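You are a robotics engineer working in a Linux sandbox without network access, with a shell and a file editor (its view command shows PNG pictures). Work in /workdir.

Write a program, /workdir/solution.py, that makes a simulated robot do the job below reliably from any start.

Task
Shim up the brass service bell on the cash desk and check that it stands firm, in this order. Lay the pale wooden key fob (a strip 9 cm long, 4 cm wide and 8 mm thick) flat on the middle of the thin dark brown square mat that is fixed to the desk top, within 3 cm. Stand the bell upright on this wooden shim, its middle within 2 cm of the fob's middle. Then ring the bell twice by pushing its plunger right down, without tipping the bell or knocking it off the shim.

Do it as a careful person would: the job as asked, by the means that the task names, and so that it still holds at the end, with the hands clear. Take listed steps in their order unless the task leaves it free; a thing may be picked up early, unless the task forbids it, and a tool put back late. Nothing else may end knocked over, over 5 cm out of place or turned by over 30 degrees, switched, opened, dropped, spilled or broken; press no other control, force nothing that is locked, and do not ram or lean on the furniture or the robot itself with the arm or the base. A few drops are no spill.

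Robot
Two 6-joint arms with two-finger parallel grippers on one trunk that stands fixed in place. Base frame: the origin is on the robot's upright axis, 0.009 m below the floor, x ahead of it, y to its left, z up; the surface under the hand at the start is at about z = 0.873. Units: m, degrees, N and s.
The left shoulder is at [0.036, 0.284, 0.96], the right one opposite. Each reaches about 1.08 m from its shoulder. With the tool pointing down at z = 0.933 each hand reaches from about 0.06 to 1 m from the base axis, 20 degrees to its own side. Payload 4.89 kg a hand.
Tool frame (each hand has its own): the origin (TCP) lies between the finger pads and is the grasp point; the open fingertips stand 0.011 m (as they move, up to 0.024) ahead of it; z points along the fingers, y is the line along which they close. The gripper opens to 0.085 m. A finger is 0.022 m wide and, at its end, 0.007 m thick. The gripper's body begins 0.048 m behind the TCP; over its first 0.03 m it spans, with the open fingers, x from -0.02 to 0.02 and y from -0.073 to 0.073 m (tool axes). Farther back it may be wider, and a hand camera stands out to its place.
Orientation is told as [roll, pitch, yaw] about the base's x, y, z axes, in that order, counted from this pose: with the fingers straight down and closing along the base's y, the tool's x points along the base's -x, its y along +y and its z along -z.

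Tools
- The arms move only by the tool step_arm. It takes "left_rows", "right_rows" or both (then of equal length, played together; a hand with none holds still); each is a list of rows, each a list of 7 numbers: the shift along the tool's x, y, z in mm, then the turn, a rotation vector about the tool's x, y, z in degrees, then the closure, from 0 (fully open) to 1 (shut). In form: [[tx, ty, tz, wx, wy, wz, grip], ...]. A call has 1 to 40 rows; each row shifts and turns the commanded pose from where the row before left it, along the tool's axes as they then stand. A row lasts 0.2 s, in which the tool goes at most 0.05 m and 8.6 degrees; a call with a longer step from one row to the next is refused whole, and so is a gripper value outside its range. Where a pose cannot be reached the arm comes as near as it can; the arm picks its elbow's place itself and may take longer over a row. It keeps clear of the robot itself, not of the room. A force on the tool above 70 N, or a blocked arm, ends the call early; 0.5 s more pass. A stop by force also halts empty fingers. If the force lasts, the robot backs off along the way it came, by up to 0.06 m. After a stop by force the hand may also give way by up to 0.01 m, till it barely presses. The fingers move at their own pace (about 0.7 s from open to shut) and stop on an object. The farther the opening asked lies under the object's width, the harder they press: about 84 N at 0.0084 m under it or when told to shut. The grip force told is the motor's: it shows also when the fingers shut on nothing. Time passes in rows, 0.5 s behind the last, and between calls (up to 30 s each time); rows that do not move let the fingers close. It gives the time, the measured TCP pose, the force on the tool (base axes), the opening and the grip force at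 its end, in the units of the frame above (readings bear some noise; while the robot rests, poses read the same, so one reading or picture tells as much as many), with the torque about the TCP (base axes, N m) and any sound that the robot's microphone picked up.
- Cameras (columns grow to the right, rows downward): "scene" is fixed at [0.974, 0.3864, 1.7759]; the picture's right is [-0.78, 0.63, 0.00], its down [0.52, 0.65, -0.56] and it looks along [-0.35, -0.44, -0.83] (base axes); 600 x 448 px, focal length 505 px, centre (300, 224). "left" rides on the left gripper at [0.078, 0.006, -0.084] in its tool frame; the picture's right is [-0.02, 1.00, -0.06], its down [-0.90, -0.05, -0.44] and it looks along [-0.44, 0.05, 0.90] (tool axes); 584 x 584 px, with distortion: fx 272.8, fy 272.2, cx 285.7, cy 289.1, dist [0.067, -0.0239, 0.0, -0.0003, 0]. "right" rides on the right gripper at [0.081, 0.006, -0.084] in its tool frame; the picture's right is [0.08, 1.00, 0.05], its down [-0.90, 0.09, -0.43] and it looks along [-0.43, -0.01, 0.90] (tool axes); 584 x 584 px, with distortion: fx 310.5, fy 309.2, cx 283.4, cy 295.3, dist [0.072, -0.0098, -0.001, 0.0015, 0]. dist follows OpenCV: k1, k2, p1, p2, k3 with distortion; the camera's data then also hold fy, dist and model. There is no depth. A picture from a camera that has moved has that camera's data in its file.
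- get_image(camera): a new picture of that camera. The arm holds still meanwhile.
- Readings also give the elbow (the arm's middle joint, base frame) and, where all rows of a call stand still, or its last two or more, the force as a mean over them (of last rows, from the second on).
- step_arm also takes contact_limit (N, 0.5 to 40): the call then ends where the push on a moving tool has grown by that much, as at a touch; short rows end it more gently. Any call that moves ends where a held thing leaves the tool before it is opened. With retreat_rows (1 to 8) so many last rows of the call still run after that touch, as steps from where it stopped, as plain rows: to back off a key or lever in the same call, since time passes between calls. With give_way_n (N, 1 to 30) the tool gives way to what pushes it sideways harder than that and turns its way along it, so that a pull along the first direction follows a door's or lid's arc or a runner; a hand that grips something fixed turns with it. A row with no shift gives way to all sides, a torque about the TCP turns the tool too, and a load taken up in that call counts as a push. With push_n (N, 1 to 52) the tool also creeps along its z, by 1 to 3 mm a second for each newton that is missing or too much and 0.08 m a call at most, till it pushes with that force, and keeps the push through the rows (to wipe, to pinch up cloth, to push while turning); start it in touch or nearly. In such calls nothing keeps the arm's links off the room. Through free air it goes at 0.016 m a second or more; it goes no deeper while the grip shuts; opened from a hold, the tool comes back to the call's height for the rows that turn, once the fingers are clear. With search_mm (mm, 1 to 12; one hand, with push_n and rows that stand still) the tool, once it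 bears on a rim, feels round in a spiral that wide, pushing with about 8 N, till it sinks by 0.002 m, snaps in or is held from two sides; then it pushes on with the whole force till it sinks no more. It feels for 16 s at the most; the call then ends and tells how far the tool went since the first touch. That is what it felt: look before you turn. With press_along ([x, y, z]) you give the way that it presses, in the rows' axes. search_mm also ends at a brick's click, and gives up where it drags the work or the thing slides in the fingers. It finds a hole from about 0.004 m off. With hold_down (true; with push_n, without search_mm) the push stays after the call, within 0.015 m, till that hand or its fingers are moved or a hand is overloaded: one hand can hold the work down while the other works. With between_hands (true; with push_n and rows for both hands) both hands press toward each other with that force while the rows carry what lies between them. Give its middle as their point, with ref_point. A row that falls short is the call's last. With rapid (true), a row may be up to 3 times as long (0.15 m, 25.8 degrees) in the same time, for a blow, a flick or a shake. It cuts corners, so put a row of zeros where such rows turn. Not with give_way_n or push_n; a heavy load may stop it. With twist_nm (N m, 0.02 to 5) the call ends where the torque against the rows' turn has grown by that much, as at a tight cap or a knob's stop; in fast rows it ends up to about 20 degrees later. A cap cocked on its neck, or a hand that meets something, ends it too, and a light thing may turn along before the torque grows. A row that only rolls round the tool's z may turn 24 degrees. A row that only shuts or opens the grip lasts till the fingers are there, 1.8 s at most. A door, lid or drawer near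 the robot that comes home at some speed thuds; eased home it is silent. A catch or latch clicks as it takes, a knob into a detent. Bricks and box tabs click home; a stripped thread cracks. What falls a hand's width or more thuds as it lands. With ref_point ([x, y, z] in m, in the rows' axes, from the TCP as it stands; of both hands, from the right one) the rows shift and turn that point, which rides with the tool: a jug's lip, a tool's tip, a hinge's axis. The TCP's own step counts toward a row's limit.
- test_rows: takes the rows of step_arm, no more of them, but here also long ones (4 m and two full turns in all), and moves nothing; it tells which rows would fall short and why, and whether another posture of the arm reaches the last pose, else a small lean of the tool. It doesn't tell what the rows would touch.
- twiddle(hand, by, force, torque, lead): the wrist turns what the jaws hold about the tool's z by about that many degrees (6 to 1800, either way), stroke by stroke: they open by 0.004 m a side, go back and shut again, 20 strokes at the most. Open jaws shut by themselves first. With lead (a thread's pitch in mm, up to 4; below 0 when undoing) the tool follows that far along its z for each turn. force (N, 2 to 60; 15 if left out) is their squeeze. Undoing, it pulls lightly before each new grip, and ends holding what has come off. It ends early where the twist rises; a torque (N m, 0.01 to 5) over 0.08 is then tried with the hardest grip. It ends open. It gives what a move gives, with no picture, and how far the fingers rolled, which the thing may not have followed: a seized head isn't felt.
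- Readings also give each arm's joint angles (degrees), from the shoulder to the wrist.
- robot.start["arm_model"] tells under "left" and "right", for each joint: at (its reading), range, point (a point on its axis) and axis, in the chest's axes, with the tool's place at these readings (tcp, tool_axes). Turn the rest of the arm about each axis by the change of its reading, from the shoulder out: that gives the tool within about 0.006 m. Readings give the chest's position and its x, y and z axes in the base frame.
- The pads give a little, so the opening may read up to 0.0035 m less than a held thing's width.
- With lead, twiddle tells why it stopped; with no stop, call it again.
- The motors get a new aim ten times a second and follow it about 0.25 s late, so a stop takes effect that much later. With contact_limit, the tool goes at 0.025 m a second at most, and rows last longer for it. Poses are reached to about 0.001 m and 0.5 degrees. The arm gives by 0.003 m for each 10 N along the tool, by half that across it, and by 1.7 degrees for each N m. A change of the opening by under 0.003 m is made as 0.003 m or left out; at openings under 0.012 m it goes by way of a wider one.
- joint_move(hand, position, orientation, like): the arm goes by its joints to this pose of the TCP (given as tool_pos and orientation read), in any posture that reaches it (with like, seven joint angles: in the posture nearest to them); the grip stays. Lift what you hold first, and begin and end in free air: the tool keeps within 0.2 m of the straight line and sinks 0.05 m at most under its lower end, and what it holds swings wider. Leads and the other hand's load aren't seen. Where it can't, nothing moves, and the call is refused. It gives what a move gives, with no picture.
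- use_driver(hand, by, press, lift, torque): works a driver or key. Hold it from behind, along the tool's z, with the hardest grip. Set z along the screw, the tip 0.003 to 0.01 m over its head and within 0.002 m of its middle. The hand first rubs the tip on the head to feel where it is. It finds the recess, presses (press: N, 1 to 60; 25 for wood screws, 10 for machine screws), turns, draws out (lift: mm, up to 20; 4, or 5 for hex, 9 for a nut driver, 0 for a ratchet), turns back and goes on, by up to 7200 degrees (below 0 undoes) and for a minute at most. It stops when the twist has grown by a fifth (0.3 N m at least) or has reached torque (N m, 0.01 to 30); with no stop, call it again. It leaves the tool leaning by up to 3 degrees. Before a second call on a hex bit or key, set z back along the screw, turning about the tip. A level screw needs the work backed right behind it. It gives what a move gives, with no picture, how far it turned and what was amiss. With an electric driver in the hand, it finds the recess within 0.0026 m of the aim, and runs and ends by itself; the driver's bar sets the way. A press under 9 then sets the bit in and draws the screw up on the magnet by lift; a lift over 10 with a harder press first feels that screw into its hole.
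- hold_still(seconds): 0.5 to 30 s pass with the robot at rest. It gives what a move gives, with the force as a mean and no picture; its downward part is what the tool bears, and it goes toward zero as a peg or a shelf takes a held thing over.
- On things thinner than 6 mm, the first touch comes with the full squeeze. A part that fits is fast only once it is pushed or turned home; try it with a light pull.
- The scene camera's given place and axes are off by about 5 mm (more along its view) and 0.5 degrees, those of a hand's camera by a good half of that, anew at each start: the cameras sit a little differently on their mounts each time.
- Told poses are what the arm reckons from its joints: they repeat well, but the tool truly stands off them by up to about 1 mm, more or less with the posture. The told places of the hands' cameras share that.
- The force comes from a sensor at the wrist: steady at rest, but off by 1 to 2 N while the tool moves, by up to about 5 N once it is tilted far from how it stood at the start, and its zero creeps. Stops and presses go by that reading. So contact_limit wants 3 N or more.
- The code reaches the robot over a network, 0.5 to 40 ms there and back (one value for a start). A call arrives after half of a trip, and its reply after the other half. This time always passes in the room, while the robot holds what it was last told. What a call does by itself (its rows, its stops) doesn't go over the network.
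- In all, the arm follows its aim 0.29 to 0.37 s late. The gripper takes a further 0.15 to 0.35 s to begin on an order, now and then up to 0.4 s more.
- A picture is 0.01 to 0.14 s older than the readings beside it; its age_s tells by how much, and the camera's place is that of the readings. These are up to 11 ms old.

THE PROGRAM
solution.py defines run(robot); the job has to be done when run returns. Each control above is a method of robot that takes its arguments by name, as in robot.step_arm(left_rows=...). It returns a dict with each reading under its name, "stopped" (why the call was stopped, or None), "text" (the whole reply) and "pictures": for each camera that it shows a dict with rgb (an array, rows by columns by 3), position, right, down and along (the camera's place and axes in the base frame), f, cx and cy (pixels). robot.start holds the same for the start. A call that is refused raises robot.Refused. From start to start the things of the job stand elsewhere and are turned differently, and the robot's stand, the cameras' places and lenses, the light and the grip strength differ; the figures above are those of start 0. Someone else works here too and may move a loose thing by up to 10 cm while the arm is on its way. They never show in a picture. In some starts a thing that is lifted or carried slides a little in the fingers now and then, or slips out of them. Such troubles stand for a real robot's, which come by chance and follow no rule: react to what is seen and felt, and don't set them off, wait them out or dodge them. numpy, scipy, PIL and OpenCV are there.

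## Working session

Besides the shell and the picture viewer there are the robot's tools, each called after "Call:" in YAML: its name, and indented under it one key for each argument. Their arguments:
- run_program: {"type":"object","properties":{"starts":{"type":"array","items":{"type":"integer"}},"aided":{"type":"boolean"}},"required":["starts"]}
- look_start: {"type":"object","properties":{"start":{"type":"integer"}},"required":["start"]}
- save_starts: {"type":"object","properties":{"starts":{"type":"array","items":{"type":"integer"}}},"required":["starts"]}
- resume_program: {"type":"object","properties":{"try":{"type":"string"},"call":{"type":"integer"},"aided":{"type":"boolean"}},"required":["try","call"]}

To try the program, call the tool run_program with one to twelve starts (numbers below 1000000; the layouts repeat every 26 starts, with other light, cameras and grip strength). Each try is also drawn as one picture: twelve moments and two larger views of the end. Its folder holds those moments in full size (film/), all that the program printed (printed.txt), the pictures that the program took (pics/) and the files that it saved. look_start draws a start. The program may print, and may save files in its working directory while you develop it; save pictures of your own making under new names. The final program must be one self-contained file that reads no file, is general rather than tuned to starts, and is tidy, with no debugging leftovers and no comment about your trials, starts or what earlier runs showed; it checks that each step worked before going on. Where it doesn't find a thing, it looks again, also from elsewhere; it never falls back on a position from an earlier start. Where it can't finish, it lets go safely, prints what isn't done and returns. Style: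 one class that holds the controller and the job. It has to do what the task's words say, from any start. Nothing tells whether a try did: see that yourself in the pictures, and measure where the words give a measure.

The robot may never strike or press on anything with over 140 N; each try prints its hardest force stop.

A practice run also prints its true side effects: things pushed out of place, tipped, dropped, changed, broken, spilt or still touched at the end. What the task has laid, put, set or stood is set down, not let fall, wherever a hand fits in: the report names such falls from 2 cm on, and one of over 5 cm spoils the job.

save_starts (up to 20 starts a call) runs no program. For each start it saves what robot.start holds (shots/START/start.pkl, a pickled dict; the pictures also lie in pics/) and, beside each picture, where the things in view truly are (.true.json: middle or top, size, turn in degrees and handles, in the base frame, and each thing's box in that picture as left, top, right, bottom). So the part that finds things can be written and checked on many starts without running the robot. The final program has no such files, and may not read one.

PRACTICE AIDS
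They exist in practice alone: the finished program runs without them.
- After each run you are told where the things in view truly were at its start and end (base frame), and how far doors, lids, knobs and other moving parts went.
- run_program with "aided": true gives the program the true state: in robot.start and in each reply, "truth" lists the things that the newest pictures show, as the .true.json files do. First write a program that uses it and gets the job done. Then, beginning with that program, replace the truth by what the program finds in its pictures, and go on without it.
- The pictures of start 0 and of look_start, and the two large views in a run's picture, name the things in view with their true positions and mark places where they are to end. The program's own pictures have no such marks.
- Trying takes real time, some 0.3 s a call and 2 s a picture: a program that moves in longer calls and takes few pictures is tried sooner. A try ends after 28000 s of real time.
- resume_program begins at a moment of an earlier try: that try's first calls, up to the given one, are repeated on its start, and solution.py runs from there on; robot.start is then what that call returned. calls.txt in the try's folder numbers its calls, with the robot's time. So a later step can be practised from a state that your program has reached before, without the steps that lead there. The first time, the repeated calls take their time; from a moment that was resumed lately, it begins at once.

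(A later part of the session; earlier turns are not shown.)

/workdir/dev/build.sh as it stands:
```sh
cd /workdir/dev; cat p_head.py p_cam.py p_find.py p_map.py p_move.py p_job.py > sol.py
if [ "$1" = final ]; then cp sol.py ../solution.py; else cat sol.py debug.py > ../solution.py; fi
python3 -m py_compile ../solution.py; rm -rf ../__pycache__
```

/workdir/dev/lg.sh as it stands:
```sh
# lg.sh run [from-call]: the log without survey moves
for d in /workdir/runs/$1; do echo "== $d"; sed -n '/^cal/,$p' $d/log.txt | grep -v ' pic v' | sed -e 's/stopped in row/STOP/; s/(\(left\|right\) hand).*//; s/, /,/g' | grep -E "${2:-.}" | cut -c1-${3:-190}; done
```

View /workdir/dev/show.png

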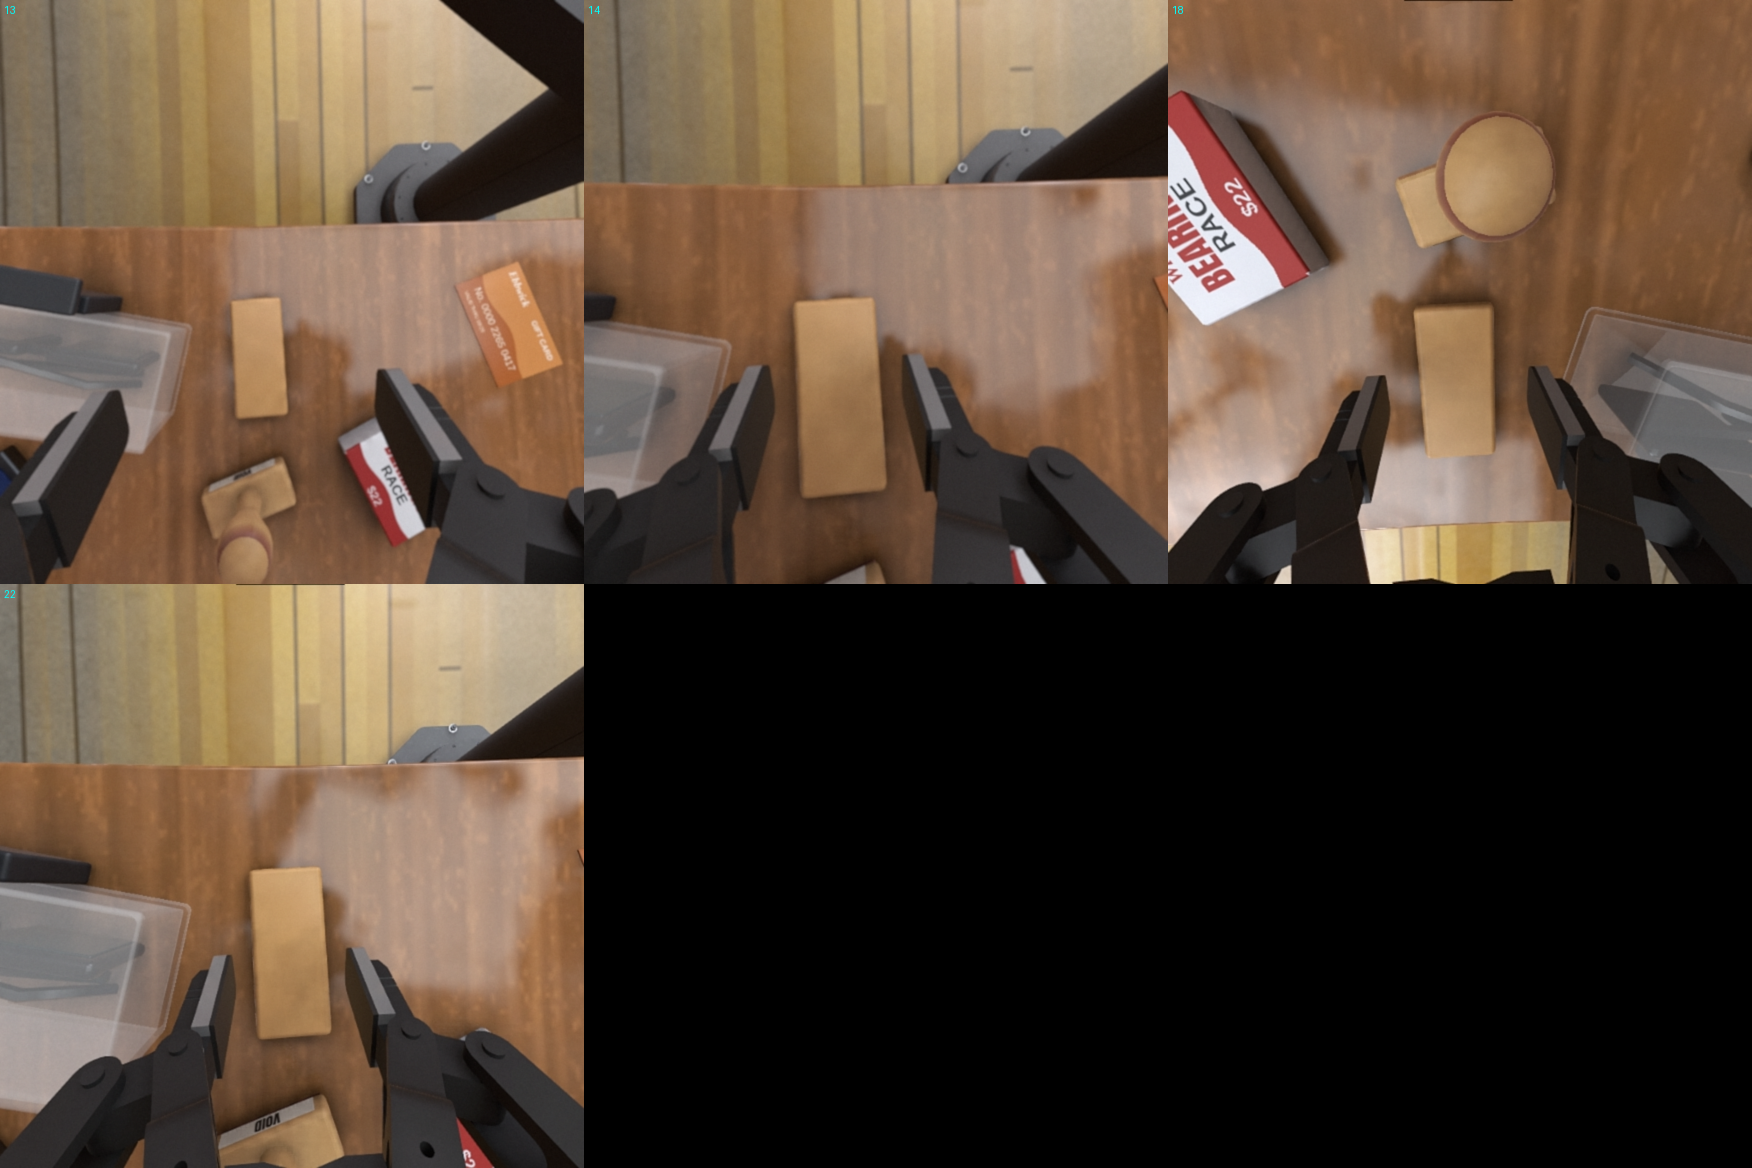

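```bash
cd /workdir/dev && sh lg.sh '014_start34' '' 200 | sed -n 5,45p; sh build.sh final && wc -l ../solution.py && grep -nE 'truth|pickle|open\(|np\.save|imwrite' ../solution.py; tail -5 ../solution.py
```

```text
find bell [0.8156 0.0297 0.8695] 0 [37.5] s0.90 n11 [0.11 0.03 1.29 0.33 0.74] err [ 0.6  0.7 -1.5]
plan fob left cost 14.8 grip [-136.   48.] goal [-30.  30.] open 0.049 lift [122 122  90  56  60  60  61  61  61  61  61  61]
  c29 t70.8 l n19 [0.6346,-0.155,1.0101] [-136.   48.] F [0.8,2.1,0.3] w 0.0853 0.0 q [37.9,58.6] ('f',[0.619,-0.171,0.874],0,44.0) ('b',[0.815,0.029,0.891],0,-47.0) -0.0
confirm fob [ 0.6183 -0.1705  0.8775] 44 [83.7 35.4] s1.00 n1 [0.36 0.15 0.02 0.04 0.55] err [-0.7  0.5 -0.5]
  c31 t72.4 l n2 [0.6346,-0.1549,1.0102] [-136.   48.] F [0.7,1.7,0.0] w 0.0483 0.1 q [38.0,58.6] ('f',[0.619,-0.171,0.874],0,44.0) ('b',[0.815,0.029,0.891],0,-47.0) -0.0
  c32 t76.9 l n11 [0.6346,-0.155,0.9176] [-136.   48.] F [0.4,0.9,-0.1] w 0.0483 0.0 q [47.6,58.6] ('f',[0.619,-0.171,0.874],0,44.0) ('b',[0.815,0.029,0.891],0,-47.0) -0.0
confirm fob [ 0.6189 -0.1708  0.8775] 44 [83.5 36.4] s0.94 n1 [0.41 0.16 0.03 0.04 0.98] err [-0.1  0.2 -0.5]
  c34 t80.5 l n18 [0.6351,-0.1545,0.8925] [-136.   48.] F [0.3,1.6,0.7] w 0.0483 0.0 q [49.0,58.5] ('f',[0.619,-0.171,0.874],0,44.0) ('b',[0.815,0.029,0.891],0,-47.0) -0.0 STOP 15 
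  c35 t81.3 l n1 [0.6353,-0.1545,0.8948] [-136.   48.] F [0.5,1.5,0.0] w 0.0483 0.1 q [48.9,58.5] ('f',[0.619,-0.171,0.874],0,44.0) ('b',[0.815,0.029,0.891],0,-47.0) -0.0
  c36 t83.3 l n2 [0.6353,-0.1544,0.8949] [-136.   48.] F [0.5,1.7,-0.3] w 0.0377 47.6 q [48.9,58.5] ('f',[0.618,-0.171,0.874],0,44.0) ('b',[0.815,0.029,0.891],0,-47.0) -0.0
  c37 t85.5 l n8 [0.6347,-0.1549,1.0141] [-136.   48.] F [0.7,1.6,-0.2] w 0.0377 48.1 q [36.3,58.2] ('f',[0.617,-0.172,0.994],0,44.0) ('b',[0.815,0.029,0.891],0,-47.0) -0.0
  c38 t89.8 l n34 [0.8245,-0.0872,0.952] [-30.  30.] F [-0.7,0.3,-0.3] w 0.0309 0.1 q [57.6,174.9] ('f',[0.816,-0.094,0.886],14,120.0) ('b',[0.815,0.029,0.891],0,-47.0) -0.0 STOP 19 
  c39 t91.0 l n2 [0.8245,-0.0872,0.952] [-30.  30.] F [-0.8,0.6,-0.3] w 0.05 0.0 q [57.6,174.9] ('f',[0.816,-0.094,0.886],14,120.0) ('b',[0.815,0.029,0.891],0,-47.0) -0.0
!! Trouble: the fob slipped out of the fingers.
  c40 t92.2 l n3 [0.8247,-0.0869,1.0096] [-30.  30.] F [-0.8,0.5,-0.2] w 0.05 0.0 q [53.2,174.7] ('f',[0.816,-0.094,0.886],14,120.0) ('b',[0.815,0.029,0.891],0,-47.0) -0.0
  c41 t93.8 l n2 [0.8246,-0.0869,1.0097] [-30.  30.] F [-0.8,0.8,-0.1] w 0.0853 0.1 q [53.3,174.7] ('f',[0.816,-0.094,0.886],14,120.0) ('b',[0.815,0.029,0.891],0,-47.0) -0.0
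  c42 t95.7 l n6 [0.7622,0.0156,1.02] [-59.  33.] F [-1.0,1.2,-0.4] w 0.0853 0.0 q [78.5,140.2] ('f',[0.816,-0.094,0.886],14,120.0) ('b',[0.815,0.029,0.891],0,-47.0) -0.0
  c44 t96.9 l n3 [0.8035,-0.0532,1.0192] [-59.  33.] F [-1.3,1.4,-0.4] w 0.0853 0.1 q [62.6,144.4] ('f',[0.816,-0.094,0.886],14,120.0) ('b',[0.815,0.029,0.891],0,-47.0) -0.0
find fob [ 0.8162 -0.094   0.8876] 120 [83.1 37.7] s0.85 n2 [ 0.69 -0.11  0.01  0.04  1.44] err [  0.2   0.  -13.4]
plan fob left cost 4.2 grip [-60.  24.] goal [-30.  24.] open 0.06 lift [42 41 37 32 32 32 32 31]
  c46 t101.5 l n3 [0.8173,-0.0957,1.0094] [-60.  24.] F [-0.7,1.3,-0.2] w 0.0853 0.0 q [42.7,144.8] ('f',[0.816,-0.094,0.886],14,120.0) ('b',[0.815,0.029,0.891],0,-47.0) -0.0
confirm fob [ 0.8167 -0.0945  0.8876] 120 [82.6 37.9] s0.83 n1 [ 0.58 -0.04  0.02  0.05  1.42] err [  0.7  -0.5 -13.4]
  c48 t103.1 l n2 [0.8174,-0.0954,1.0096] [-60.  24.] F [-0.5,0.8,-0.3] w 0.0605 0.1 q [42.7,144.8] ('f',[0.816,-0.094,0.886],14,120.0) ('b',[0.815,0.029,0.891],0,-47.0) -0.0
  c49 t107.3 l n10 [0.8177,-0.0964,0.9265] [-60.  24.] F [-0.9,0.8,-0.2] w 0.0605 0.1 q [50.2,144.9] ('f',[0.816,-0.094,0.886],14,120.0) ('b',[0.815,0.029,0.891],0,-47.0) -0.0
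confirm fob [ 0.8165 -0.095   0.8876] 120 [82.5 37.5] s0.88 n1 [ 0.6  -0.05  0.19  0.06  1.52] err [  0.5  -1.  -13.4]
  c51 t111.7 l n18 [0.8179,-0.0961,0.8925] [-60.  24.] F [-0.3,1.1,0.2] w 0.0605 0.3 q [52.3,144.8] ('f',[0.816,-0.094,0.886],14,121.0) ('b',[0.815,0.029,0.891],0,-47.0) -0.0
  c52 t112.5 l n1 [0.8179,-0.0959,0.8967] [-60.  24.] F [-1.0,0.6,-0.3] w 0.0605 0.1 q [52.1,144.8] ('f',[0.816,-0.094,0.886],14,121.0) ('b',[0.815,0.029,0.891],0,-47.0) -0.0
  c53 t114.7 l n2 [0.8175,-0.0965,0.8998] [-60.  24.] F [-2.5,-0.2,4.3] w 0.0384 48.0 q [52.0,144.6] ('f',[0.815,-0.094,0.886],15,120.0) ('b',[0.815,0.029,0.891],0,-47.0) -0.0
  c54 t116.1 l n4 [0.8172,-0.0953,0.943] [-60.  24.] F [-0.5,0.5,-0.4] w 0.0384 47.2 q [49.3,144.6] ('f',[0.815,-0.092,0.929],15,120.0) ('b',[0.815,0.029,0.891],0,-47.0) -0.0
  c55 t119.9 l n16 [0.9888,0.1235,0.9329] [-30.  24.] F [-1.4,0.3,-0.5] w 0.0384 47.4 q [28.3,159.5] ('f',[0.986,0.125,0.919],15,150.0) ('b',[0.815,0.029,0.891],0,-47.0) -0.0
  c56 t123.2 l n15 [0.9886,0.1231,0.9015] [-30.  24.] F [-0.8,0.3,0.1] w 0.0384 47.8 q [31.3,159.5] ('f',[0.986,0.125,0.888],15,150.0) ('b',[0.815,0.029,0.891],0,-47.0) -0.0 STOP 14 
  c57 t124.6 l n2 [0.9886,0.123,0.9016] [-30.  24.] F [-0.9,0.5,0.0] w 0.0636 0.0 q [31.3,159.5] ('f',[0.987,0.124,0.876],0,149.0) ('b',[0.815,0.029,0.891],0,-47.0) -0.0
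  c58 t126.0 l n4 [0.9836,0.1264,0.9351] [-30.  24.] F [-0.4,0.3,-0.5] w 0.0636 0.1 q [31.2,159.3] ('f',[0.987,0.124,0.876],0,149.0) ('b',[0.815,0.029,0.891],0,-47.0) -0.0
  c59 t127.4 l n4 [0.9828,0.1268,1.0095] [-30.  24.] F [-1.1,0.4,-0.7] w 0.0636 0.0 q [20.1,159.3] ('f',[0.987,0.124,0.876],0,149.0) ('b',[0.815,0.029,0.891],0,-47.0) -0.0
  c60 t128.8 l n2 [0.9828,0.1268,1.0094] [-30.  24.] F [-0.9,0.4,-0.4] w 0.0853 0.0 q [20.1,159.3] ('f',[0.987,0.124,0.876],0,149.0) ('b',[0.815,0.029,0.891],0,-47.0) -0.0
  c61 t130.3 l n4 [0.9,0.205,1.0192] [-43.  33.] F [-0.6,1.0,0.1] w 0.0853 0.0 q [65.6,141.4] ('f',[0.987,0.124,0.876],0,149.0) ('b',[0.815,0.029,0.891],0,-47.0) -0.0
  c63 t131.5 l n3 [0.9589,0.1502,1.0185] [-43.  33.] F [-1.2,1.1,-0.5] w 0.0853 0.0 q [45.6,145.2] ('f',[0.987,0.124,0.876],0,149.0) ('b',[0.815,0.029,0.891],0,-47.0) -0.0
find fob [0.9865 0.1242 0.8806] 149 [83.3 36.9] s1.00 n2 [ 0.53 -0.08  0.02  0.04  1.06] err [-0.5  0.2  0.6]
plan bell left cost 3.5 grip [-134.   24.] goal [-38.  24.] open 0.085 lift [24 25 25 25 25 25 25]
  c65 t137.4 l n17 [0.7914,0.0385,1.009] [-134.   24.] F [0.3,0.4,0.0] w 0.0853 0.1 q [20.3,56.1] ('f',[0.987,0.124,0.876],0,149.0) ('b',[0.815,0.029,0.891],0,-47.0) -0.0
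confirm bell [0.8153 0.0298 0.8695] 0 [37.6] s0.96 n1 [0.01 0.04 1.57 0.49 0.83] err [ 0.3  0.8 -1.5]
1114 ../solution.py
            print("Done: the bell is shimmed and has rung twice.")


def run(robot):
    BellShimmer(robot).run()
```

Call:
run_program:
  starts: [53,57,63,67]

```text
start 53: the program ran to its end; ended at 201 s after 104 calls; force stops 0; side effects: none; picture: runs/015_start53/film.png
truly, at the start (base frame, m): wooden key fob middle [0.491, -0.019, 0.936], turned -8.0 degrees; label deactivator pad top [0.977, -0.08, 0.934], turned -89.0 degrees; service bell middle [0.769, 0.0, 0.955], turned -97.0 degrees; service bell plunger middle [0.769, 0.0, 0.984], slid to -0.0 (shut 0.0, open 0.003); near desk security case lid middle [0.461, -0.157, 0.994], turned to -0.0 degrees (shut 0.0, open 105.0); bearing box middle [0.531, 0.147, 0.944], turned 9.0 degrees; surf wax box middle [0.705, 0.179, 0.975], turned 122.0 degrees; sunglasses middle [0.469, -0.156, 0.957], turned -83.0 degrees; security case middle [0.46, -0.157, 0.962], turned -83.0 degrees; ink pad middle [0.582, -0.129, 0.939], turned -95.0 degrees; gift card middle [0.456, 0.067, 0.932], turned -14.0 degrees; rubber stamp middle [0.652, -0.004, 0.972], turned -35.0 degrees; sunblock tin middle [0.819, 0.21, 0.944], turned -99.0 degrees; loyalty card middle [0.773, -0.137, 0.932], turned 1.0 degrees
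truly, at the end (base frame, m): wooden key fob middle [0.977, -0.079, 0.938], turned -148.0 degrees; label deactivator pad top [0.977, -0.08, 0.934], turned -89.0 degrees; service bell middle [0.978, -0.079, 0.965], turned -110.0 degrees; service bell plunger middle [0.978, -0.079, 0.994], slid to -0.0 (shut 0.0, open 0.003); near desk security case lid middle [0.46, -0.157, 0.994], turned to -0.0 degrees (shut 0.0, open 105.0); sunglasses middle [0.469, -0.156, 0.957], turned -83.0 degrees; security case middle [0.46, -0.157, 0.962], turned -83.0 degrees; ink pad middle [0.582, -0.129, 0.939], turned -95.0 degrees; loyalty card middle [0.773, -0.137, 0.932], turned 1.0 degrees; rubber stamp middle [0.652, -0.004, 0.972], turned -35.0 degrees; twenty dollar banknote middle [0.885, -0.473, 0.933], its own corners [[0.804, -0.441, 0.932], [0.805, -0.509, 0.932], [0.966, -0.504, 0.932], [0.964, -0.437, 0.932]], 100% lying open
truly, parts that move: service bell plunger slides from 0 (shut) to 3 (open) mm: -0 at the start, -0 to 3.1 on the way, -0 at the end; near desk security case lid turns from 0 (shut) to 105 (open) degrees: -0 at the start, -0 to -0 on the way, -0 at the end
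Trouble: the fingers did not get down beside the fob.
Done: the bell is shimmed and has rung twice.

start 57: the program ran to its end; ended at 164 s after 87 calls; force stops 0; side effects: none; picture: runs/015_start57/film.png
truly, at the start (base frame, m): wooden key fob middle [0.592, -0.07, 0.883], turned 64.0 degrees; label deactivator pad top [0.937, 0.245, 0.881], turned -38.0 degrees; service bell middle [0.755, 0.135, 0.9], turned -38.0 degrees; service bell plunger middle [0.755, 0.135, 0.928], slid to -0.0 (shut 0.0, open 0.003); near desk security case lid middle [0.679, -0.178, 0.937], turned to -0.0 degrees (shut 0.0, open 105.0); gift card middle [0.476, -0.015, 0.88], turned 26.0 degrees; security case middle [0.679, -0.178, 0.907], turned -46.0 degrees; sunglasses middle [0.685, -0.173, 0.904], turned -46.0 degrees; bearing box middle [0.532, 0.076, 0.891], turned 21.0 degrees; sunblock tin middle [0.702, 0.278, 0.891], turned 151.0 degrees; rubber stamp middle [0.635, 0.041, 0.917], turned -72.0 degrees; surf wax box middle [0.648, 0.164, 0.892], turned 49.0 degrees; bank card middle [0.702, 0.372, 0.88], turned 39.0 degrees
truly, at the end (base frame, m): wooden key fob middle [0.941, 0.239, 0.885], turned 155.0 degrees; label deactivator pad top [0.937, 0.245, 0.881], turned -38.0 degrees; service bell middle [0.941, 0.239, 0.91], turned -39.0 degrees; service bell plunger middle [0.941, 0.239, 0.938], slid to -0.0 (shut 0.0, open 0.003); sunblock tin middle [0.702, 0.278, 0.891], turned 151.0 degrees; surf wax box middle [0.648, 0.164, 0.892], turned 49.0 degrees; bank card middle [0.702, 0.372, 0.88], turned 39.0 degrees; bearing box middle [0.532, 0.076, 0.891], turned 21.0 degrees; rubber stamp middle [0.635, 0.041, 0.917], turned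 -72.0 degrees
truly, parts that move: service bell plunger slides from 0 (shut) to 3 (open) mm: -0 at the start, -0 to 2.9 on the way, -0 at the end; near desk security case lid turns from 0 (shut) to 105 (open) degrees: -0 at the start, -0 to -0 on the way, -0 at the end
Done: the bell is shimmed and has rung twice.

start 63: the program ran to its end; ended at 171 s after 88 calls; force stops 0; side effects: none; picture: runs/015_start63/film.png
truly, at the start (base frame, m): wooden key fob middle [0.556, -0.079, 0.888], turned 61.0 degrees; label deactivator pad top [0.904, 0.222, 0.886], turned -40.0 degrees; service bell middle [0.736, 0.115, 0.905], turned -39.0 degrees; service bell plunger middle [0.736, 0.115, 0.933], slid to -0.0 (shut 0.0, open 0.003); sunblock tin middle [0.647, 0.29, 0.896], turned -24.0 degrees; gift card middle [0.462, -0.047, 0.884], turned 39.0 degrees; surf wax box middle [0.544, 0.159, 0.896], turned 54.0 degrees; bearing box middle [0.497, 0.045, 0.895], turned 57.0 degrees; near desk security case lid middle [0.653, -0.202, 0.943], turned to -0.0 degrees (shut 0.0, open 105.0); sunglasses middle [0.658, -0.196, 0.91], turned -42.0 degrees; bank card middle [0.741, 0.279, 0.884], turned 82.0 degrees; security case middle [0.652, -0.202, 0.912], turned -42.0 degrees; rubber stamp middle [0.64, 0.073, 0.922], turned -80.0 degrees; ink pad middle [0.717, -0.047, 0.89], turned -61.0 degrees
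truly, at the end (base frame, m): wooden key fob middle [0.907, 0.22, 0.89], turned 154.0 degrees; label deactivator pad top [0.904, 0.222, 0.886], turned -40.0 degrees; service bell middle [0.907, 0.221, 0.915], turned 57.0 degrees; service bell plunger middle [0.907, 0.221, 0.943], slid to -0.0 (shut 0.0, open 0.003); sunblock tin middle [0.647, 0.29, 0.896], turned -24.0 degrees; surf wax box middle [0.544, 0.159, 0.896], turned 54.0 degrees; bank card middle [0.741, 0.279, 0.884], turned 82.0 degrees; rubber stamp middle [0.64, 0.073, 0.922], turned -80.0 degrees; bearing box middle [0.497, 0.045, 0.895], turned 57.0 degrees; loyalty card middle [0.817, 0.042, 0.884], turned 50.0 degrees; gift card middle [0.462, -0.047, 0.884], turned 39.0 degrees; ink pad middle [0.717, -0.047, 0.89], turned -61.0 degrees
truly, parts that move: service bell plunger slides from 0 (shut) to 3 (open) mm: -0 at the start, -0 to 2.9 on the way, -0 at the end; near desk security case lid turns from 0 (shut) to 105 (open) degrees: -0 at the start, -0 to -0 on the way, -0 at the end; near desk receipt printer lid turns from 0 (shut) to 100 (open) degrees: -0 at the start, -0 to -0 on the way, -0 at the end
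Done: the bell is shimmed and has rung twice.

start 67: the program ran to its end; ended at 195 s after 100 calls; force stops 0; side effects: none; picture: runs/015_start67/film.png
truly, at the start (base frame, m): wooden key fob middle [0.539, -0.079, 0.877], turned 43.0 degrees; label deactivator pad top [0.921, 0.185, 0.875], turned -46.0 degrees; service bell middle [0.742, 0.087, 0.894], turned -32.0 degrees; service bell plunger middle [0.742, 0.087, 0.922], slid to -0.0 (shut 0.0, open 0.003); near desk security case lid middle [0.632, -0.176, 0.931], turned to -0.0 degrees (shut 0.0, open 105.0); security case middle [0.632, -0.176, 0.901], turned -76.0 degrees; sunglasses middle [0.639, -0.174, 0.897], turned -76.0 degrees; rubber stamp middle [0.658, -0.05, 0.91], turned -19.0 degrees; bearing box middle [0.516, 0.054, 0.884], turned -1.0 degrees; gift card middle [0.427, 0.018, 0.873], turned 44.0 degrees; ink pad middle [0.772, -0.082, 0.88], turned -61.0 degrees; sunblock tin middle [0.681, 0.286, 0.884], turned -61.0 degrees; surf wax box middle [0.656, 0.136, 0.912], turned -124.0 degrees; bank card middle [0.735, 0.355, 0.873], turned -6.0 degrees; loyalty card middle [0.816, 0.016, 0.873], turned 44.0 degrees
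truly, at the end (base frame, m): wooden key fob middle [0.917, 0.185, 0.879], turned 152.0 degrees; label deactivator pad top [0.921, 0.185, 0.875], turned -46.0 degrees; service bell middle [0.918, 0.185, 0.904], turned 16.0 degrees; service bell plunger middle [0.918, 0.185, 0.932], slid to -0.0 (shut 0.0, open 0.003); sunblock tin middle [0.681, 0.286, 0.884], turned -61.0 degrees; surf wax box middle [0.656, 0.136, 0.912], turned -124.0 degrees; bank card middle [0.735, 0.355, 0.873], turned -6.0 degrees; bearing box middle [0.516, 0.054, 0.884], turned -1.0 degrees; gift card middle [0.427, 0.018, 0.873], turned 44.0 degrees; rubber stamp middle [0.658, -0.05, 0.91], turned -19.0 degrees; loyalty card middle [0.816, 0.016, 0.873], turned 44.0 degrees
truly, parts that move: service bell plunger slides from 0 (shut) to 3 (open) mm: -0 at the start, -0 to 2.9 on the way, -0 at the end; near desk security case lid turns from 0 (shut) to 105 (open) degrees: -0 at the start, -0 to -0 on the way, -0 at the end; near desk receipt printer lid turns from 0 (shut) to 100 (open) degrees: -0 at the start, -0 to -0 on the way, -0 at the end
Trouble: the bell has moved.
Done: the bell is shimmed and has rung twice.
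```

Call:
run_program:
  starts: [16,17,18,19,20,21,22,23,24,25]

```text
start 16: the program ran to its end; ended at 178 s after 91 calls; force stops 0; side effects: none; picture: runs/016_start16/film.png
truly, at the start (base frame, m): wooden key fob middle [0.562, -0.234, 0.878], turned 26.0 degrees; label deactivator pad top [0.951, -0.005, 0.876], turned -51.0 degrees; service bell middle [0.766, -0.071, 0.895], turned -52.0 degrees; service bell plunger middle [0.766, -0.071, 0.923], slid to -0.0 (shut 0.0, open 0.003); near desk security case lid middle [0.635, -0.362, 0.932], turned to -0.0 degrees (shut 0.0, open 105.0); sunglasses middle [0.642, -0.361, 0.9], turned -81.0 degrees; security case middle [0.635, -0.362, 0.902], turned -81.0 degrees; rubber stamp middle [0.659, -0.187, 0.911], turned -29.0 degrees; surf wax box middle [0.61, -0.06, 0.912], turned -90.0 degrees; sunblock tin middle [0.703, 0.115, 0.886], turned -3.0 degrees; bearing box middle [0.505, -0.033, 0.886], turned -6.0 degrees; ink pad middle [0.758, -0.231, 0.88], turned -82.0 degrees; gift card middle [0.46, -0.166, 0.875], turned 23.0 degrees; bank card middle [0.793, 0.075, 0.875], turned 36.0 degrees; loyalty card middle [0.833, -0.162, 0.874], turned 39.0 degrees
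truly, at the end (base frame, m): label deactivator pad top [0.951, -0.005, 0.876], turned -51.0 degrees; service bell middle [0.952, -0.004, 0.905], turned -52.0 degrees; service bell plunger middle [0.952, -0.004, 0.932], slid to -0.0 (shut 0.0, open 0.003); near desk security case lid middle [0.635, -0.362, 0.932], turned to -0.0 degrees (shut 0.0, open 105.0); sunglasses middle [0.642, -0.361, 0.9], turned -81.0 degrees; security case middle [0.635, -0.362, 0.902], turned -81.0 degrees; rubber stamp middle [0.659, -0.187, 0.911], turned -29.0 degrees; gift card middle [0.46, -0.166, 0.875], turned 23.0 degrees; ink pad middle [0.758, -0.231, 0.88], turned -82.0 degrees; surf wax box middle [0.61, -0.06, 0.912], turned -90.0 degrees; bearing box middle [0.505, -0.033, 0.886], turned -6.0 degrees; loyalty card middle [0.833, -0.162, 0.874], turned 39.0 degrees
truly, parts that move: service bell plunger slides from 0 (shut) to 3 (open) mm: -0 at the start, -0 to 2.9 on the way, -0 at the end; near desk security case lid turns from 0 (shut) to 105 (open) degrees: -0 at the start, -0 to -0 on the way, -0 at the end; near desk receipt printer lid turns from 0 (shut) to 100 (open) degrees: -0 at the start, -0 to -0 on the way, -0 at the end
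Done: the bell is shimmed and has rung twice.

start 17: the program ran to its end; ended at 207 s after 109 calls; force stops 0; side effects: none; picture: runs/016_start17/film.png
truly, at the start (base frame, m): 
truly, at the end (base frame, m): 
truly, parts that move: service bell plunger slides from 0 (shut) to 3 (open) mm: -0 at the start, -0 to -0 on the way, -0 at the end; near desk security case lid turns from 0 (shut) to 105 (open) degrees: -0 at the start, -0 to -0 on the way, -0 at the end
Trouble: the bell slipped out of the fingers.
Done: the bell is shimmed and has rung twice.

start 18: the program ran to its end; ended at 186 s after 92 calls; force stops 0; side effects: none; picture: runs/016_start18/film.png
truly, at the start (base frame, m): wooden key fob middle [0.499, 0.095, 0.976], turned 10.0 degrees; label deactivator pad top [1.0, 0.041, 0.974], turned -87.0 degrees; service bell middle [0.781, 0.115, 0.995], turned -72.0 degrees; service bell plunger middle [0.781, 0.115, 1.026], slid to -0.0 (shut 0.0, open 0.003); near desk security case lid middle [0.478, -0.052, 1.036], turned to -0.0 degrees (shut 0.0, open 105.0); sunglasses middle [0.486, -0.049, 1.001], turned -62.0 degrees; security case middle [0.478, -0.053, 1.003], turned -62.0 degrees; bearing box middle [0.581, 0.239, 0.985], turned -23.0 degrees; gift card middle [0.467, 0.209, 0.973], turned -8.0 degrees; rubber stamp middle [0.591, 0.147, 1.013], turned -35.0 degrees; surf wax box middle [0.733, 0.204, 0.986], turned 38.0 degrees; ink pad middle [0.687, -0.014, 0.979], turned -95.0 degrees; sunblock tin middle [0.835, 0.334, 0.986], turned -118.0 degrees; loyalty card middle [0.792, -0.021, 0.972], turned 3.0 degrees
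truly, at the end (base frame, m): wooden key fob middle [0.999, 0.038, 0.978], turned -142.0 degrees; label deactivator pad top [1.0, 0.041, 0.974], turned -87.0 degrees; service bell middle [0.999, 0.038, 1.006], turned -132.0 degrees; service bell plunger middle [0.999, 0.038, 1.036], slid to -0.0 (shut 0.0, open 0.003); near desk security case lid middle [0.478, -0.052, 1.036], turned to -0.0 degrees (shut 0.0, open 105.0); sunglasses middle [0.486, -0.049, 1.001], turned -62.0 degrees; security case middle [0.478, -0.053, 1.003], turned -62.0 degrees; ink pad middle [0.687, -0.014, 0.979], turned -95.0 degrees; twenty dollar banknote middle [0.912, -0.365, 0.973], its own corners [[0.828, -0.334, 0.972], [0.832, -0.403, 0.972], [0.996, -0.396, 0.972], [0.993, -0.326, 0.972]], 100% lying open; loyalty card middle [0.792, -0.021, 0.972], turned 3.0 degrees
truly, parts that move: service bell plunger slides from 0 (shut) to 3 (open) mm: -0 at the start, -0 to 3.2 on the way, -0 at the end; near desk security case lid turns from 0 (shut) to 105 (open) degrees: -0 at the start, -0 to -0 on the way, -0 at the end
Done: the bell is shimmed and has rung twice.

start 19: the program ran to its end; ended at 185 s after 93 calls; force stops 0; side effects: none; picture: runs/016_start19/film.png
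truly, at the start (base frame, m): wooden key fob middle [0.569, -0.122, 0.892], turned 48.0 degrees; label deactivator pad top [0.912, 0.179, 0.89], turned -41.0 degrees; service bell middle [0.732, 0.089, 0.91], turned -57.0 degrees; service bell plunger middle [0.732, 0.089, 0.938], slid to -0.0 (shut 0.0, open 0.003); gift card middle [0.481, -0.079, 0.889], turned 49.0 degrees; near desk security case lid middle [0.656, -0.212, 0.947], turned to -0.0 degrees (shut 0.0, open 105.0); bearing box middle [0.534, 0.018, 0.9], turned 29.0 degrees; sunglasses middle [0.662, -0.208, 0.915], turned -59.0 degrees; surf wax box middle [0.622, 0.096, 0.902], turned 102.0 degrees; security case middle [0.656, -0.212, 0.916], turned -59.0 degrees; sunblock tin middle [0.7, 0.217, 0.9], turned -60.0 degrees; rubber stamp middle [0.67, -0.036, 0.926], turned -35.0 degrees; bank card middle [0.772, 0.333, 0.889], turned -1.0 degrees
truly, at the end (base frame, m): wooden key fob middle [0.912, 0.179, 0.894], turned 47.0 degrees; label deactivator pad top [0.912, 0.179, 0.89], turned -41.0 degrees; service bell middle [0.912, 0.179, 0.919], turned -57.0 degrees; service bell plunger middle [0.912, 0.179, 0.947], slid to -0.0 (shut 0.0, open 0.003); sunblock tin middle [0.7, 0.217, 0.9], turned -60.0 degrees; surf wax box middle [0.622, 0.096, 0.902], turned 102.0 degrees; bank card middle [0.772, 0.333, 0.889], turned -1.0 degrees; bearing box middle [0.534, 0.018, 0.9], turned 29.0 degrees
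truly, parts that move: service bell plunger slides from 0 (shut) to 3 (open) mm: -0 at the start, -0 to 2.9 on the way, -0 at the end; near desk security case lid turns from 0 (shut) to 105 (open) degrees: -0 at the start, -0 to -0 on the way, -0 at the end
Done: the bell is shimmed and has rung twice.

start 20: the program ran to its end; ended at 260 s after 140 calls; force stops 0; side effects: none; picture: runs/016_start20/film.png
truly, at the start (base frame, m): wooden key fob middle [0.71, -0.059, 0.871], turned 51.0 degrees; label deactivator pad top [1.043, 0.247, 0.87], turned -39.0 degrees; service bell middle [0.883, 0.142, 0.888], turned -59.0 degrees; service bell plunger middle [0.883, 0.142, 0.916], slid to -0.0 (shut 0.0, open 0.003); near desk security case lid middle [0.804, -0.173, 0.925], turned to -0.0 degrees (shut 0.0, open 105.0); gift card middle [0.578, 0.032, 0.868], turned 65.0 degrees; security case middle [0.804, -0.173, 0.895], turned -59.0 degrees; sunglasses middle [0.81, -0.169, 0.891], turned -59.0 degrees; sunblock tin middle [0.733, 0.281, 0.878], turned 11.0 degrees; rubber stamp middle [0.752, 0.037, 0.904], turned -43.0 degrees; bearing box middle [0.614, 0.133, 0.879], turned -15.0 degrees; surf wax box middle [0.772, 0.137, 0.903], turned -169.0 degrees; bank card middle [0.856, 0.316, 0.868], turned 43.0 degrees
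truly, at the end (base frame, m): wooden key fob middle [1.043, 0.246, 0.873], turned 158.0 degrees; label deactivator pad top [1.043, 0.247, 0.87], turned -39.0 degrees; service bell middle [1.044, 0.245, 0.898], turned 14.0 degrees; service bell plunger middle [1.044, 0.245, 0.925], slid to -0.0 (shut 0.0, open 0.003); sunblock tin middle [0.733, 0.281, 0.878], turned 11.0 degrees; bearing box middle [0.614, 0.133, 0.879], turned -15.0 degrees; surf wax box middle [0.772, 0.137, 0.903], turned -169.0 degrees; gift card middle [0.578, 0.032, 0.868], turned 65.0 degrees; bank card middle [0.856, 0.316, 0.868], turned 43.0 degrees; rubber stamp middle [0.752, 0.037, 0.904], turned -43.0 degrees
truly, parts that move: service bell plunger slides from 0 (shut) to 3 (open) mm: -0 at the start, -0 to 2.8 on the way, -0 at the end; near desk security case lid turns from 0 (shut) to 105 (open) degrees: -0 at the start, -0 to -0 on the way, -0 at the end
Trouble: the fob slipped out of the fingers.
Trouble: the fob slipped out of the fingers.
Trouble: the bell slipped out of the fingers.
Done: the bell is shimmed and has rung twice.

start 21: the program ran to its end; ended at 201 s after 106 calls; force stops 0; side effects: none; picture: runs/016_start21/film.png
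truly, at the start (base frame, m): wooden key fob middle [0.541, -0.131, 0.883], turned 32.0 degrees; label deactivator pad top [0.947, 0.114, 0.881], turned -50.0 degrees; service bell middle [0.76, 0.057, 0.9], turned -47.0 degrees; service bell plunger middle [0.76, 0.057, 0.928], slid to -0.0 (shut 0.0, open 0.003); near desk security case lid middle [0.639, -0.24, 0.938], turned to -0.0 degrees (shut 0.0, open 105.0); surf wax box middle [0.602, 0.144, 0.892], turned 31.0 degrees; sunglasses middle [0.644, -0.234, 0.905], turned -38.0 degrees; security case middle [0.639, -0.24, 0.907], turned -38.0 degrees; bearing box middle [0.567, 0.047, 0.891], turned -12.0 degrees; rubber stamp middle [0.621, -0.068, 0.917], turned -91.0 degrees; gift card middle [0.474, -0.058, 0.88], turned 44.0 degrees; sunblock tin middle [0.743, 0.219, 0.89], turned 88.0 degrees; ink pad middle [0.757, -0.161, 0.886], turned -49.0 degrees; bank card middle [0.84, 0.215, 0.88], turned 61.0 degrees
truly, at the end (base frame, m): wooden key fob middle [0.948, 0.114, 0.885], turned 43.0 degrees; label deactivator pad top [0.947, 0.114, 0.881], turned -50.0 degrees; service bell middle [0.949, 0.114, 0.91], turned -24.0 degrees; service bell plunger middle [0.949, 0.114, 0.938], slid to -0.0 (shut 0.0, open 0.003); surf wax box middle [0.602, 0.144, 0.892], turned 31.0 degrees; sunblock tin middle [0.743, 0.219, 0.89], turned 88.0 degrees; bearing box middle [0.567, 0.047, 0.891], turned -12.0 degrees; bank card middle [0.84, 0.215, 0.88], turned 61.0 degrees
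truly, parts that move: service bell plunger slides from 0 (shut) to 3 (open) mm: -0 at the start, -0 to 2.9 on the way, -0 at the end; near desk security case lid turns from 0 (shut) to 105 (open) degrees: -0 at the start, -0 to -0 on the way, -0 at the end
Trouble: the bell is not where it was.
Done: the bell is shimmed and has rung twice.

start 22: the program ran to its end; ended at 221 s after 105 calls; force stops 0; side effects: none; picture: runs/016_start22/film.png
truly, at the start (base frame, m): wooden key fob middle [0.506, 0.012, 0.965], turned 3.0 degrees; label deactivator pad top [1.01, -0.017, 0.962], turned -84.0 degrees; service bell middle [0.781, 0.037, 0.983], turned -90.0 degrees; service bell plunger middle [0.781, 0.037, 1.014], slid to -0.0 (shut 0.0, open 0.003); near desk security case lid middle [0.51, -0.129, 1.024], turned to -0.0 degrees (shut 0.0, open 105.0); gift card middle [0.483, 0.18, 0.961], turned 43.0 degrees; security case middle [0.51, -0.129, 0.991], turned -69.0 degrees; sunglasses middle [0.517, -0.126, 0.986], turned -69.0 degrees; bearing box middle [0.625, 0.21, 0.973], turned -23.0 degrees; rubber stamp middle [0.633, -0.007, 1.001], turned -56.0 degrees; ink pad middle [0.669, -0.151, 0.967], turned -128.0 degrees; surf wax box middle [0.716, 0.151, 0.973], turned 52.0 degrees
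truly, at the end (base frame, m): wooden key fob middle [1.008, -0.017, 0.967], turned 3.0 degrees; label deactivator pad top [1.01, -0.017, 0.962], turned -84.0 degrees; service bell middle [1.007, -0.018, 0.994], turned -126.0 degrees; service bell plunger middle [1.007, -0.018, 1.024], slid to -0.0 (shut 0.0, open 0.003); near desk security case lid middle [0.51, -0.129, 1.024], turned to -0.0 degrees (shut 0.0, open 105.0); sunglasses middle [0.517, -0.126, 0.986], turned -69.0 degrees; security case middle [0.51, -0.129, 0.991], turned -69.0 degrees; ink pad middle [0.669, -0.151, 0.967], turned -128.0 degrees; rubber stamp middle [0.633, -0.007, 1.001], turned -56.0 degrees; loyalty card middle [0.807, -0.092, 0.961], turned 6.0 degrees
truly, parts that move: service bell plunger slides from 0 (shut) to 3 (open) mm: -0 at the start, -0 to 3.1 on the way, -0 at the end; near desk security case lid turns from 0 (shut) to 105 (open) degrees: -0 at the start, -0 to -0 on the way, -0 at the end
Trouble: the fingers did not get down beside the fob.
Done: the bell is shimmed and has rung twice.

start 23: the program ran to its end; ended at 197 s after 93 calls; force stops 0; side effects: none; picture: runs/016_start23/film.png
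truly, at the start (base frame, m): wooden key fob middle [0.499, 0.006, 0.95], turned 8.0 degrees; label deactivator pad top [0.989, -0.038, 0.948], turned -86.0 degrees; service bell middle [0.776, 0.034, 0.969], turned -82.0 degrees; service bell plunger middle [0.776, 0.034, 0.999], slid to -0.0 (shut 0.0, open 0.003); near desk security case lid middle [0.52, -0.12, 1.009], turned to -0.0 degrees (shut 0.0, open 105.0); sunglasses middle [0.528, -0.122, 0.974], turned -101.0 degrees; security case middle [0.52, -0.12, 0.976], turned -101.0 degrees; gift card middle [0.468, 0.123, 0.946], turned 55.0 degrees; bearing box middle [0.565, 0.212, 0.958], turned -32.0 degrees; ink pad middle [0.672, -0.106, 0.953], turned -110.0 degrees; rubber stamp middle [0.595, 0.055, 0.986], turned -109.0 degrees; loyalty card middle [0.785, -0.103, 0.946], turned 4.0 degrees; surf wax box middle [0.72, 0.229, 0.959], turned 68.0 degrees
truly, at the end (base frame, m): wooden key fob middle [0.991, -0.038, 0.952], turned 3.0 degrees; label deactivator pad top [0.989, -0.038, 0.948], turned -86.0 degrees; service bell middle [0.99, -0.038, 0.979], turned -83.0 degrees; service bell plunger middle [0.99, -0.038, 1.009], slid to -0.0 (shut 0.0, open 0.003); near desk security case lid middle [0.52, -0.12, 1.009], turned to -0.0 degrees (shut 0.0, open 105.0); sunglasses middle [0.528, -0.122, 0.974], turned -101.0 degrees; security case middle [0.52, -0.12, 0.976], turned -101.0 degrees; ink pad middle [0.672, -0.106, 0.953], turned -110.0 degrees; loyalty card middle [0.785, -0.103, 0.946], turned 4.0 degrees; rubber stamp middle [0.595, 0.055, 0.986], turned -109.0 degrees
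truly, parts that move: service bell plunger slides from 0 (shut) to 3 (open) mm: -0 at the start, -0 to 3.1 on the way, -0 at the end; near desk security case lid turns from 0 (shut) to 105 (open) degrees: -0 at the start, -0 to -0 on the way, -0 at the end
Done: the bell is shimmed and has rung twice.

start 24: the program ran to its end; ended at 263 s after 141 calls; force stops 0; side effects: none; picture: runs/016_start24/film.png
truly, at the start (base frame, m): wooden key fob middle [0.558, -0.107, 0.865], turned 57.0 degrees; label deactivator pad top [0.901, 0.216, 0.863], turned -38.0 degrees; service bell middle [0.744, 0.114, 0.882], turned -58.0 degrees; service bell plunger middle [0.744, 0.114, 0.909], slid to -0.0 (shut 0.0, open 0.003); sunblock tin middle [0.66, 0.273, 0.872], turned 11.0 degrees; surf wax box middle [0.551, 0.132, 0.874], turned 67.0 degrees; gift card middle [0.426, -0.023, 0.862], turned 33.0 degrees; bearing box middle [0.523, 0.029, 0.872], turned 33.0 degrees; near desk security case lid middle [0.672, -0.184, 0.918], turned to -0.0 degrees (shut 0.0, open 105.0); rubber stamp middle [0.624, 0.035, 0.898], turned -2.0 degrees; sunglasses middle [0.674, -0.177, 0.885], turned -22.0 degrees; bank card middle [0.766, 0.347, 0.862], turned 3.0 degrees; security case middle [0.672, -0.184, 0.888], turned -22.0 degrees; ink pad middle [0.744, -0.015, 0.867], turned -30.0 degrees; loyalty card middle [0.821, 0.038, 0.861], turned 52.0 degrees
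truly, at the end (base frame, m): wooden key fob middle [0.9, 0.214, 0.867], turned 26.0 degrees; label deactivator pad top [0.901, 0.216, 0.863], turned -38.0 degrees; service bell middle [0.899, 0.216, 0.891], turned -62.0 degrees; service bell plunger middle [0.899, 0.216, 0.918], slid to -0.0 (shut 0.0, open 0.003); sunblock tin middle [0.66, 0.273, 0.872], turned 11.0 degrees; surf wax box middle [0.551, 0.132, 0.874], turned 67.0 degrees; bank card middle [0.766, 0.347, 0.862], turned 3.0 degrees; rubber stamp middle [0.624, 0.035, 0.898], turned -2.0 degrees; bearing box middle [0.523, 0.029, 0.872], turned 33.0 degrees; ink pad middle [0.744, -0.015, 0.867], turned -30.0 degrees; loyalty card middle [0.821, 0.038, 0.861], turned 52.0 degrees; gift card middle [0.426, -0.023, 0.862], turned 33.0 degrees
truly, parts that move: service bell plunger slides from 0 (shut) to 3 (open) mm: -0 at the start, -0 to 2.8 on the way, -0 at the end; near desk security case lid turns from 0 (shut) to 105 (open) degrees: -0 at the start, -0 to -0 on the way, -0 at the end
Trouble: the fingers did not get down beside the fob.
Trouble: the bell slipped out of the fingers.
Trouble: the bell slipped out of the fingers.
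Done: the bell is shimmed and has rung twice.

start 25: the program ran to its end; ended at 220 s after 111 calls; force stops 0; side effects: none; picture: runs/016_start25/film.png
truly, at the start (base frame, m): wooden key fob middle [0.513, -0.001, 0.979], turned -6.0 degrees; label deactivator pad top [1.012, -0.112, 0.977], turned -95.0 degrees; service bell middle [0.806, -0.005, 0.998], turned -88.0 degrees; service bell plunger middle [0.806, -0.005, 1.029], slid to -0.0 (shut 0.0, open 0.003); near desk security case lid middle [0.449, -0.144, 1.04], turned to -0.0 degrees (shut 0.0, open 105.0); gift card middle [0.511, 0.114, 0.975], turned -15.0 degrees; bearing box middle [0.572, 0.164, 0.988], turned -49.0 degrees; sunglasses middle [0.457, -0.146, 1.001], turned -102.0 degrees; security case middle [0.449, -0.144, 1.006], turned -102.0 degrees; ink pad middle [0.612, -0.13, 0.982], turned -93.0 degrees; rubber stamp middle [0.703, 0.007, 1.017], turned -101.0 degrees; surf wax box middle [0.763, 0.148, 1.004], turned 35.0 degrees
truly, at the end (base frame, m): wooden key fob middle [1.007, -0.112, 0.981], turned -158.0 degrees; label deactivator pad top [1.012, -0.112, 0.977], turned -95.0 degrees; service bell middle [1.007, -0.111, 1.009], turned -172.0 degrees; service bell plunger middle [1.007, -0.111, 1.04], slid to -0.0 (shut 0.0, open 0.003); near desk security case lid middle [0.449, -0.144, 1.04], turned to -0.0 degrees (shut 0.0, open 105.0); ink pad middle [0.611, -0.131, 0.982], turned -94.0 degrees; sunglasses middle [0.457, -0.146, 1.001], turned -102.0 degrees; security case middle [0.449, -0.144, 1.006], turned -102.0 degrees; loyalty card middle [0.794, -0.148, 0.975], turned -5.0 degrees; rubber stamp middle [0.703, 0.007,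 1.017], turned -101.0 degrees; twenty dollar banknote middle [0.872, -0.509, 0.976], its own corners [[0.791, -0.467, 0.975], [0.785, -0.537, 0.975], [0.952, -0.551, 0.975], [0.958, -0.48, 0.975]], 100% lying open
truly, parts that move: service bell plunger slides from 0 (shut) to 3 (open) mm: -0 at the start, -0 to -0 on the way, -0 at the end; near desk security case lid turns from 0 (shut) to 105 (open) degrees: -0 at the start, -0 to -0 on the way, -0 at the end
Trouble: the fob slipped out of the fingers.
Done: the bell is shimmed and has rung twice.
```

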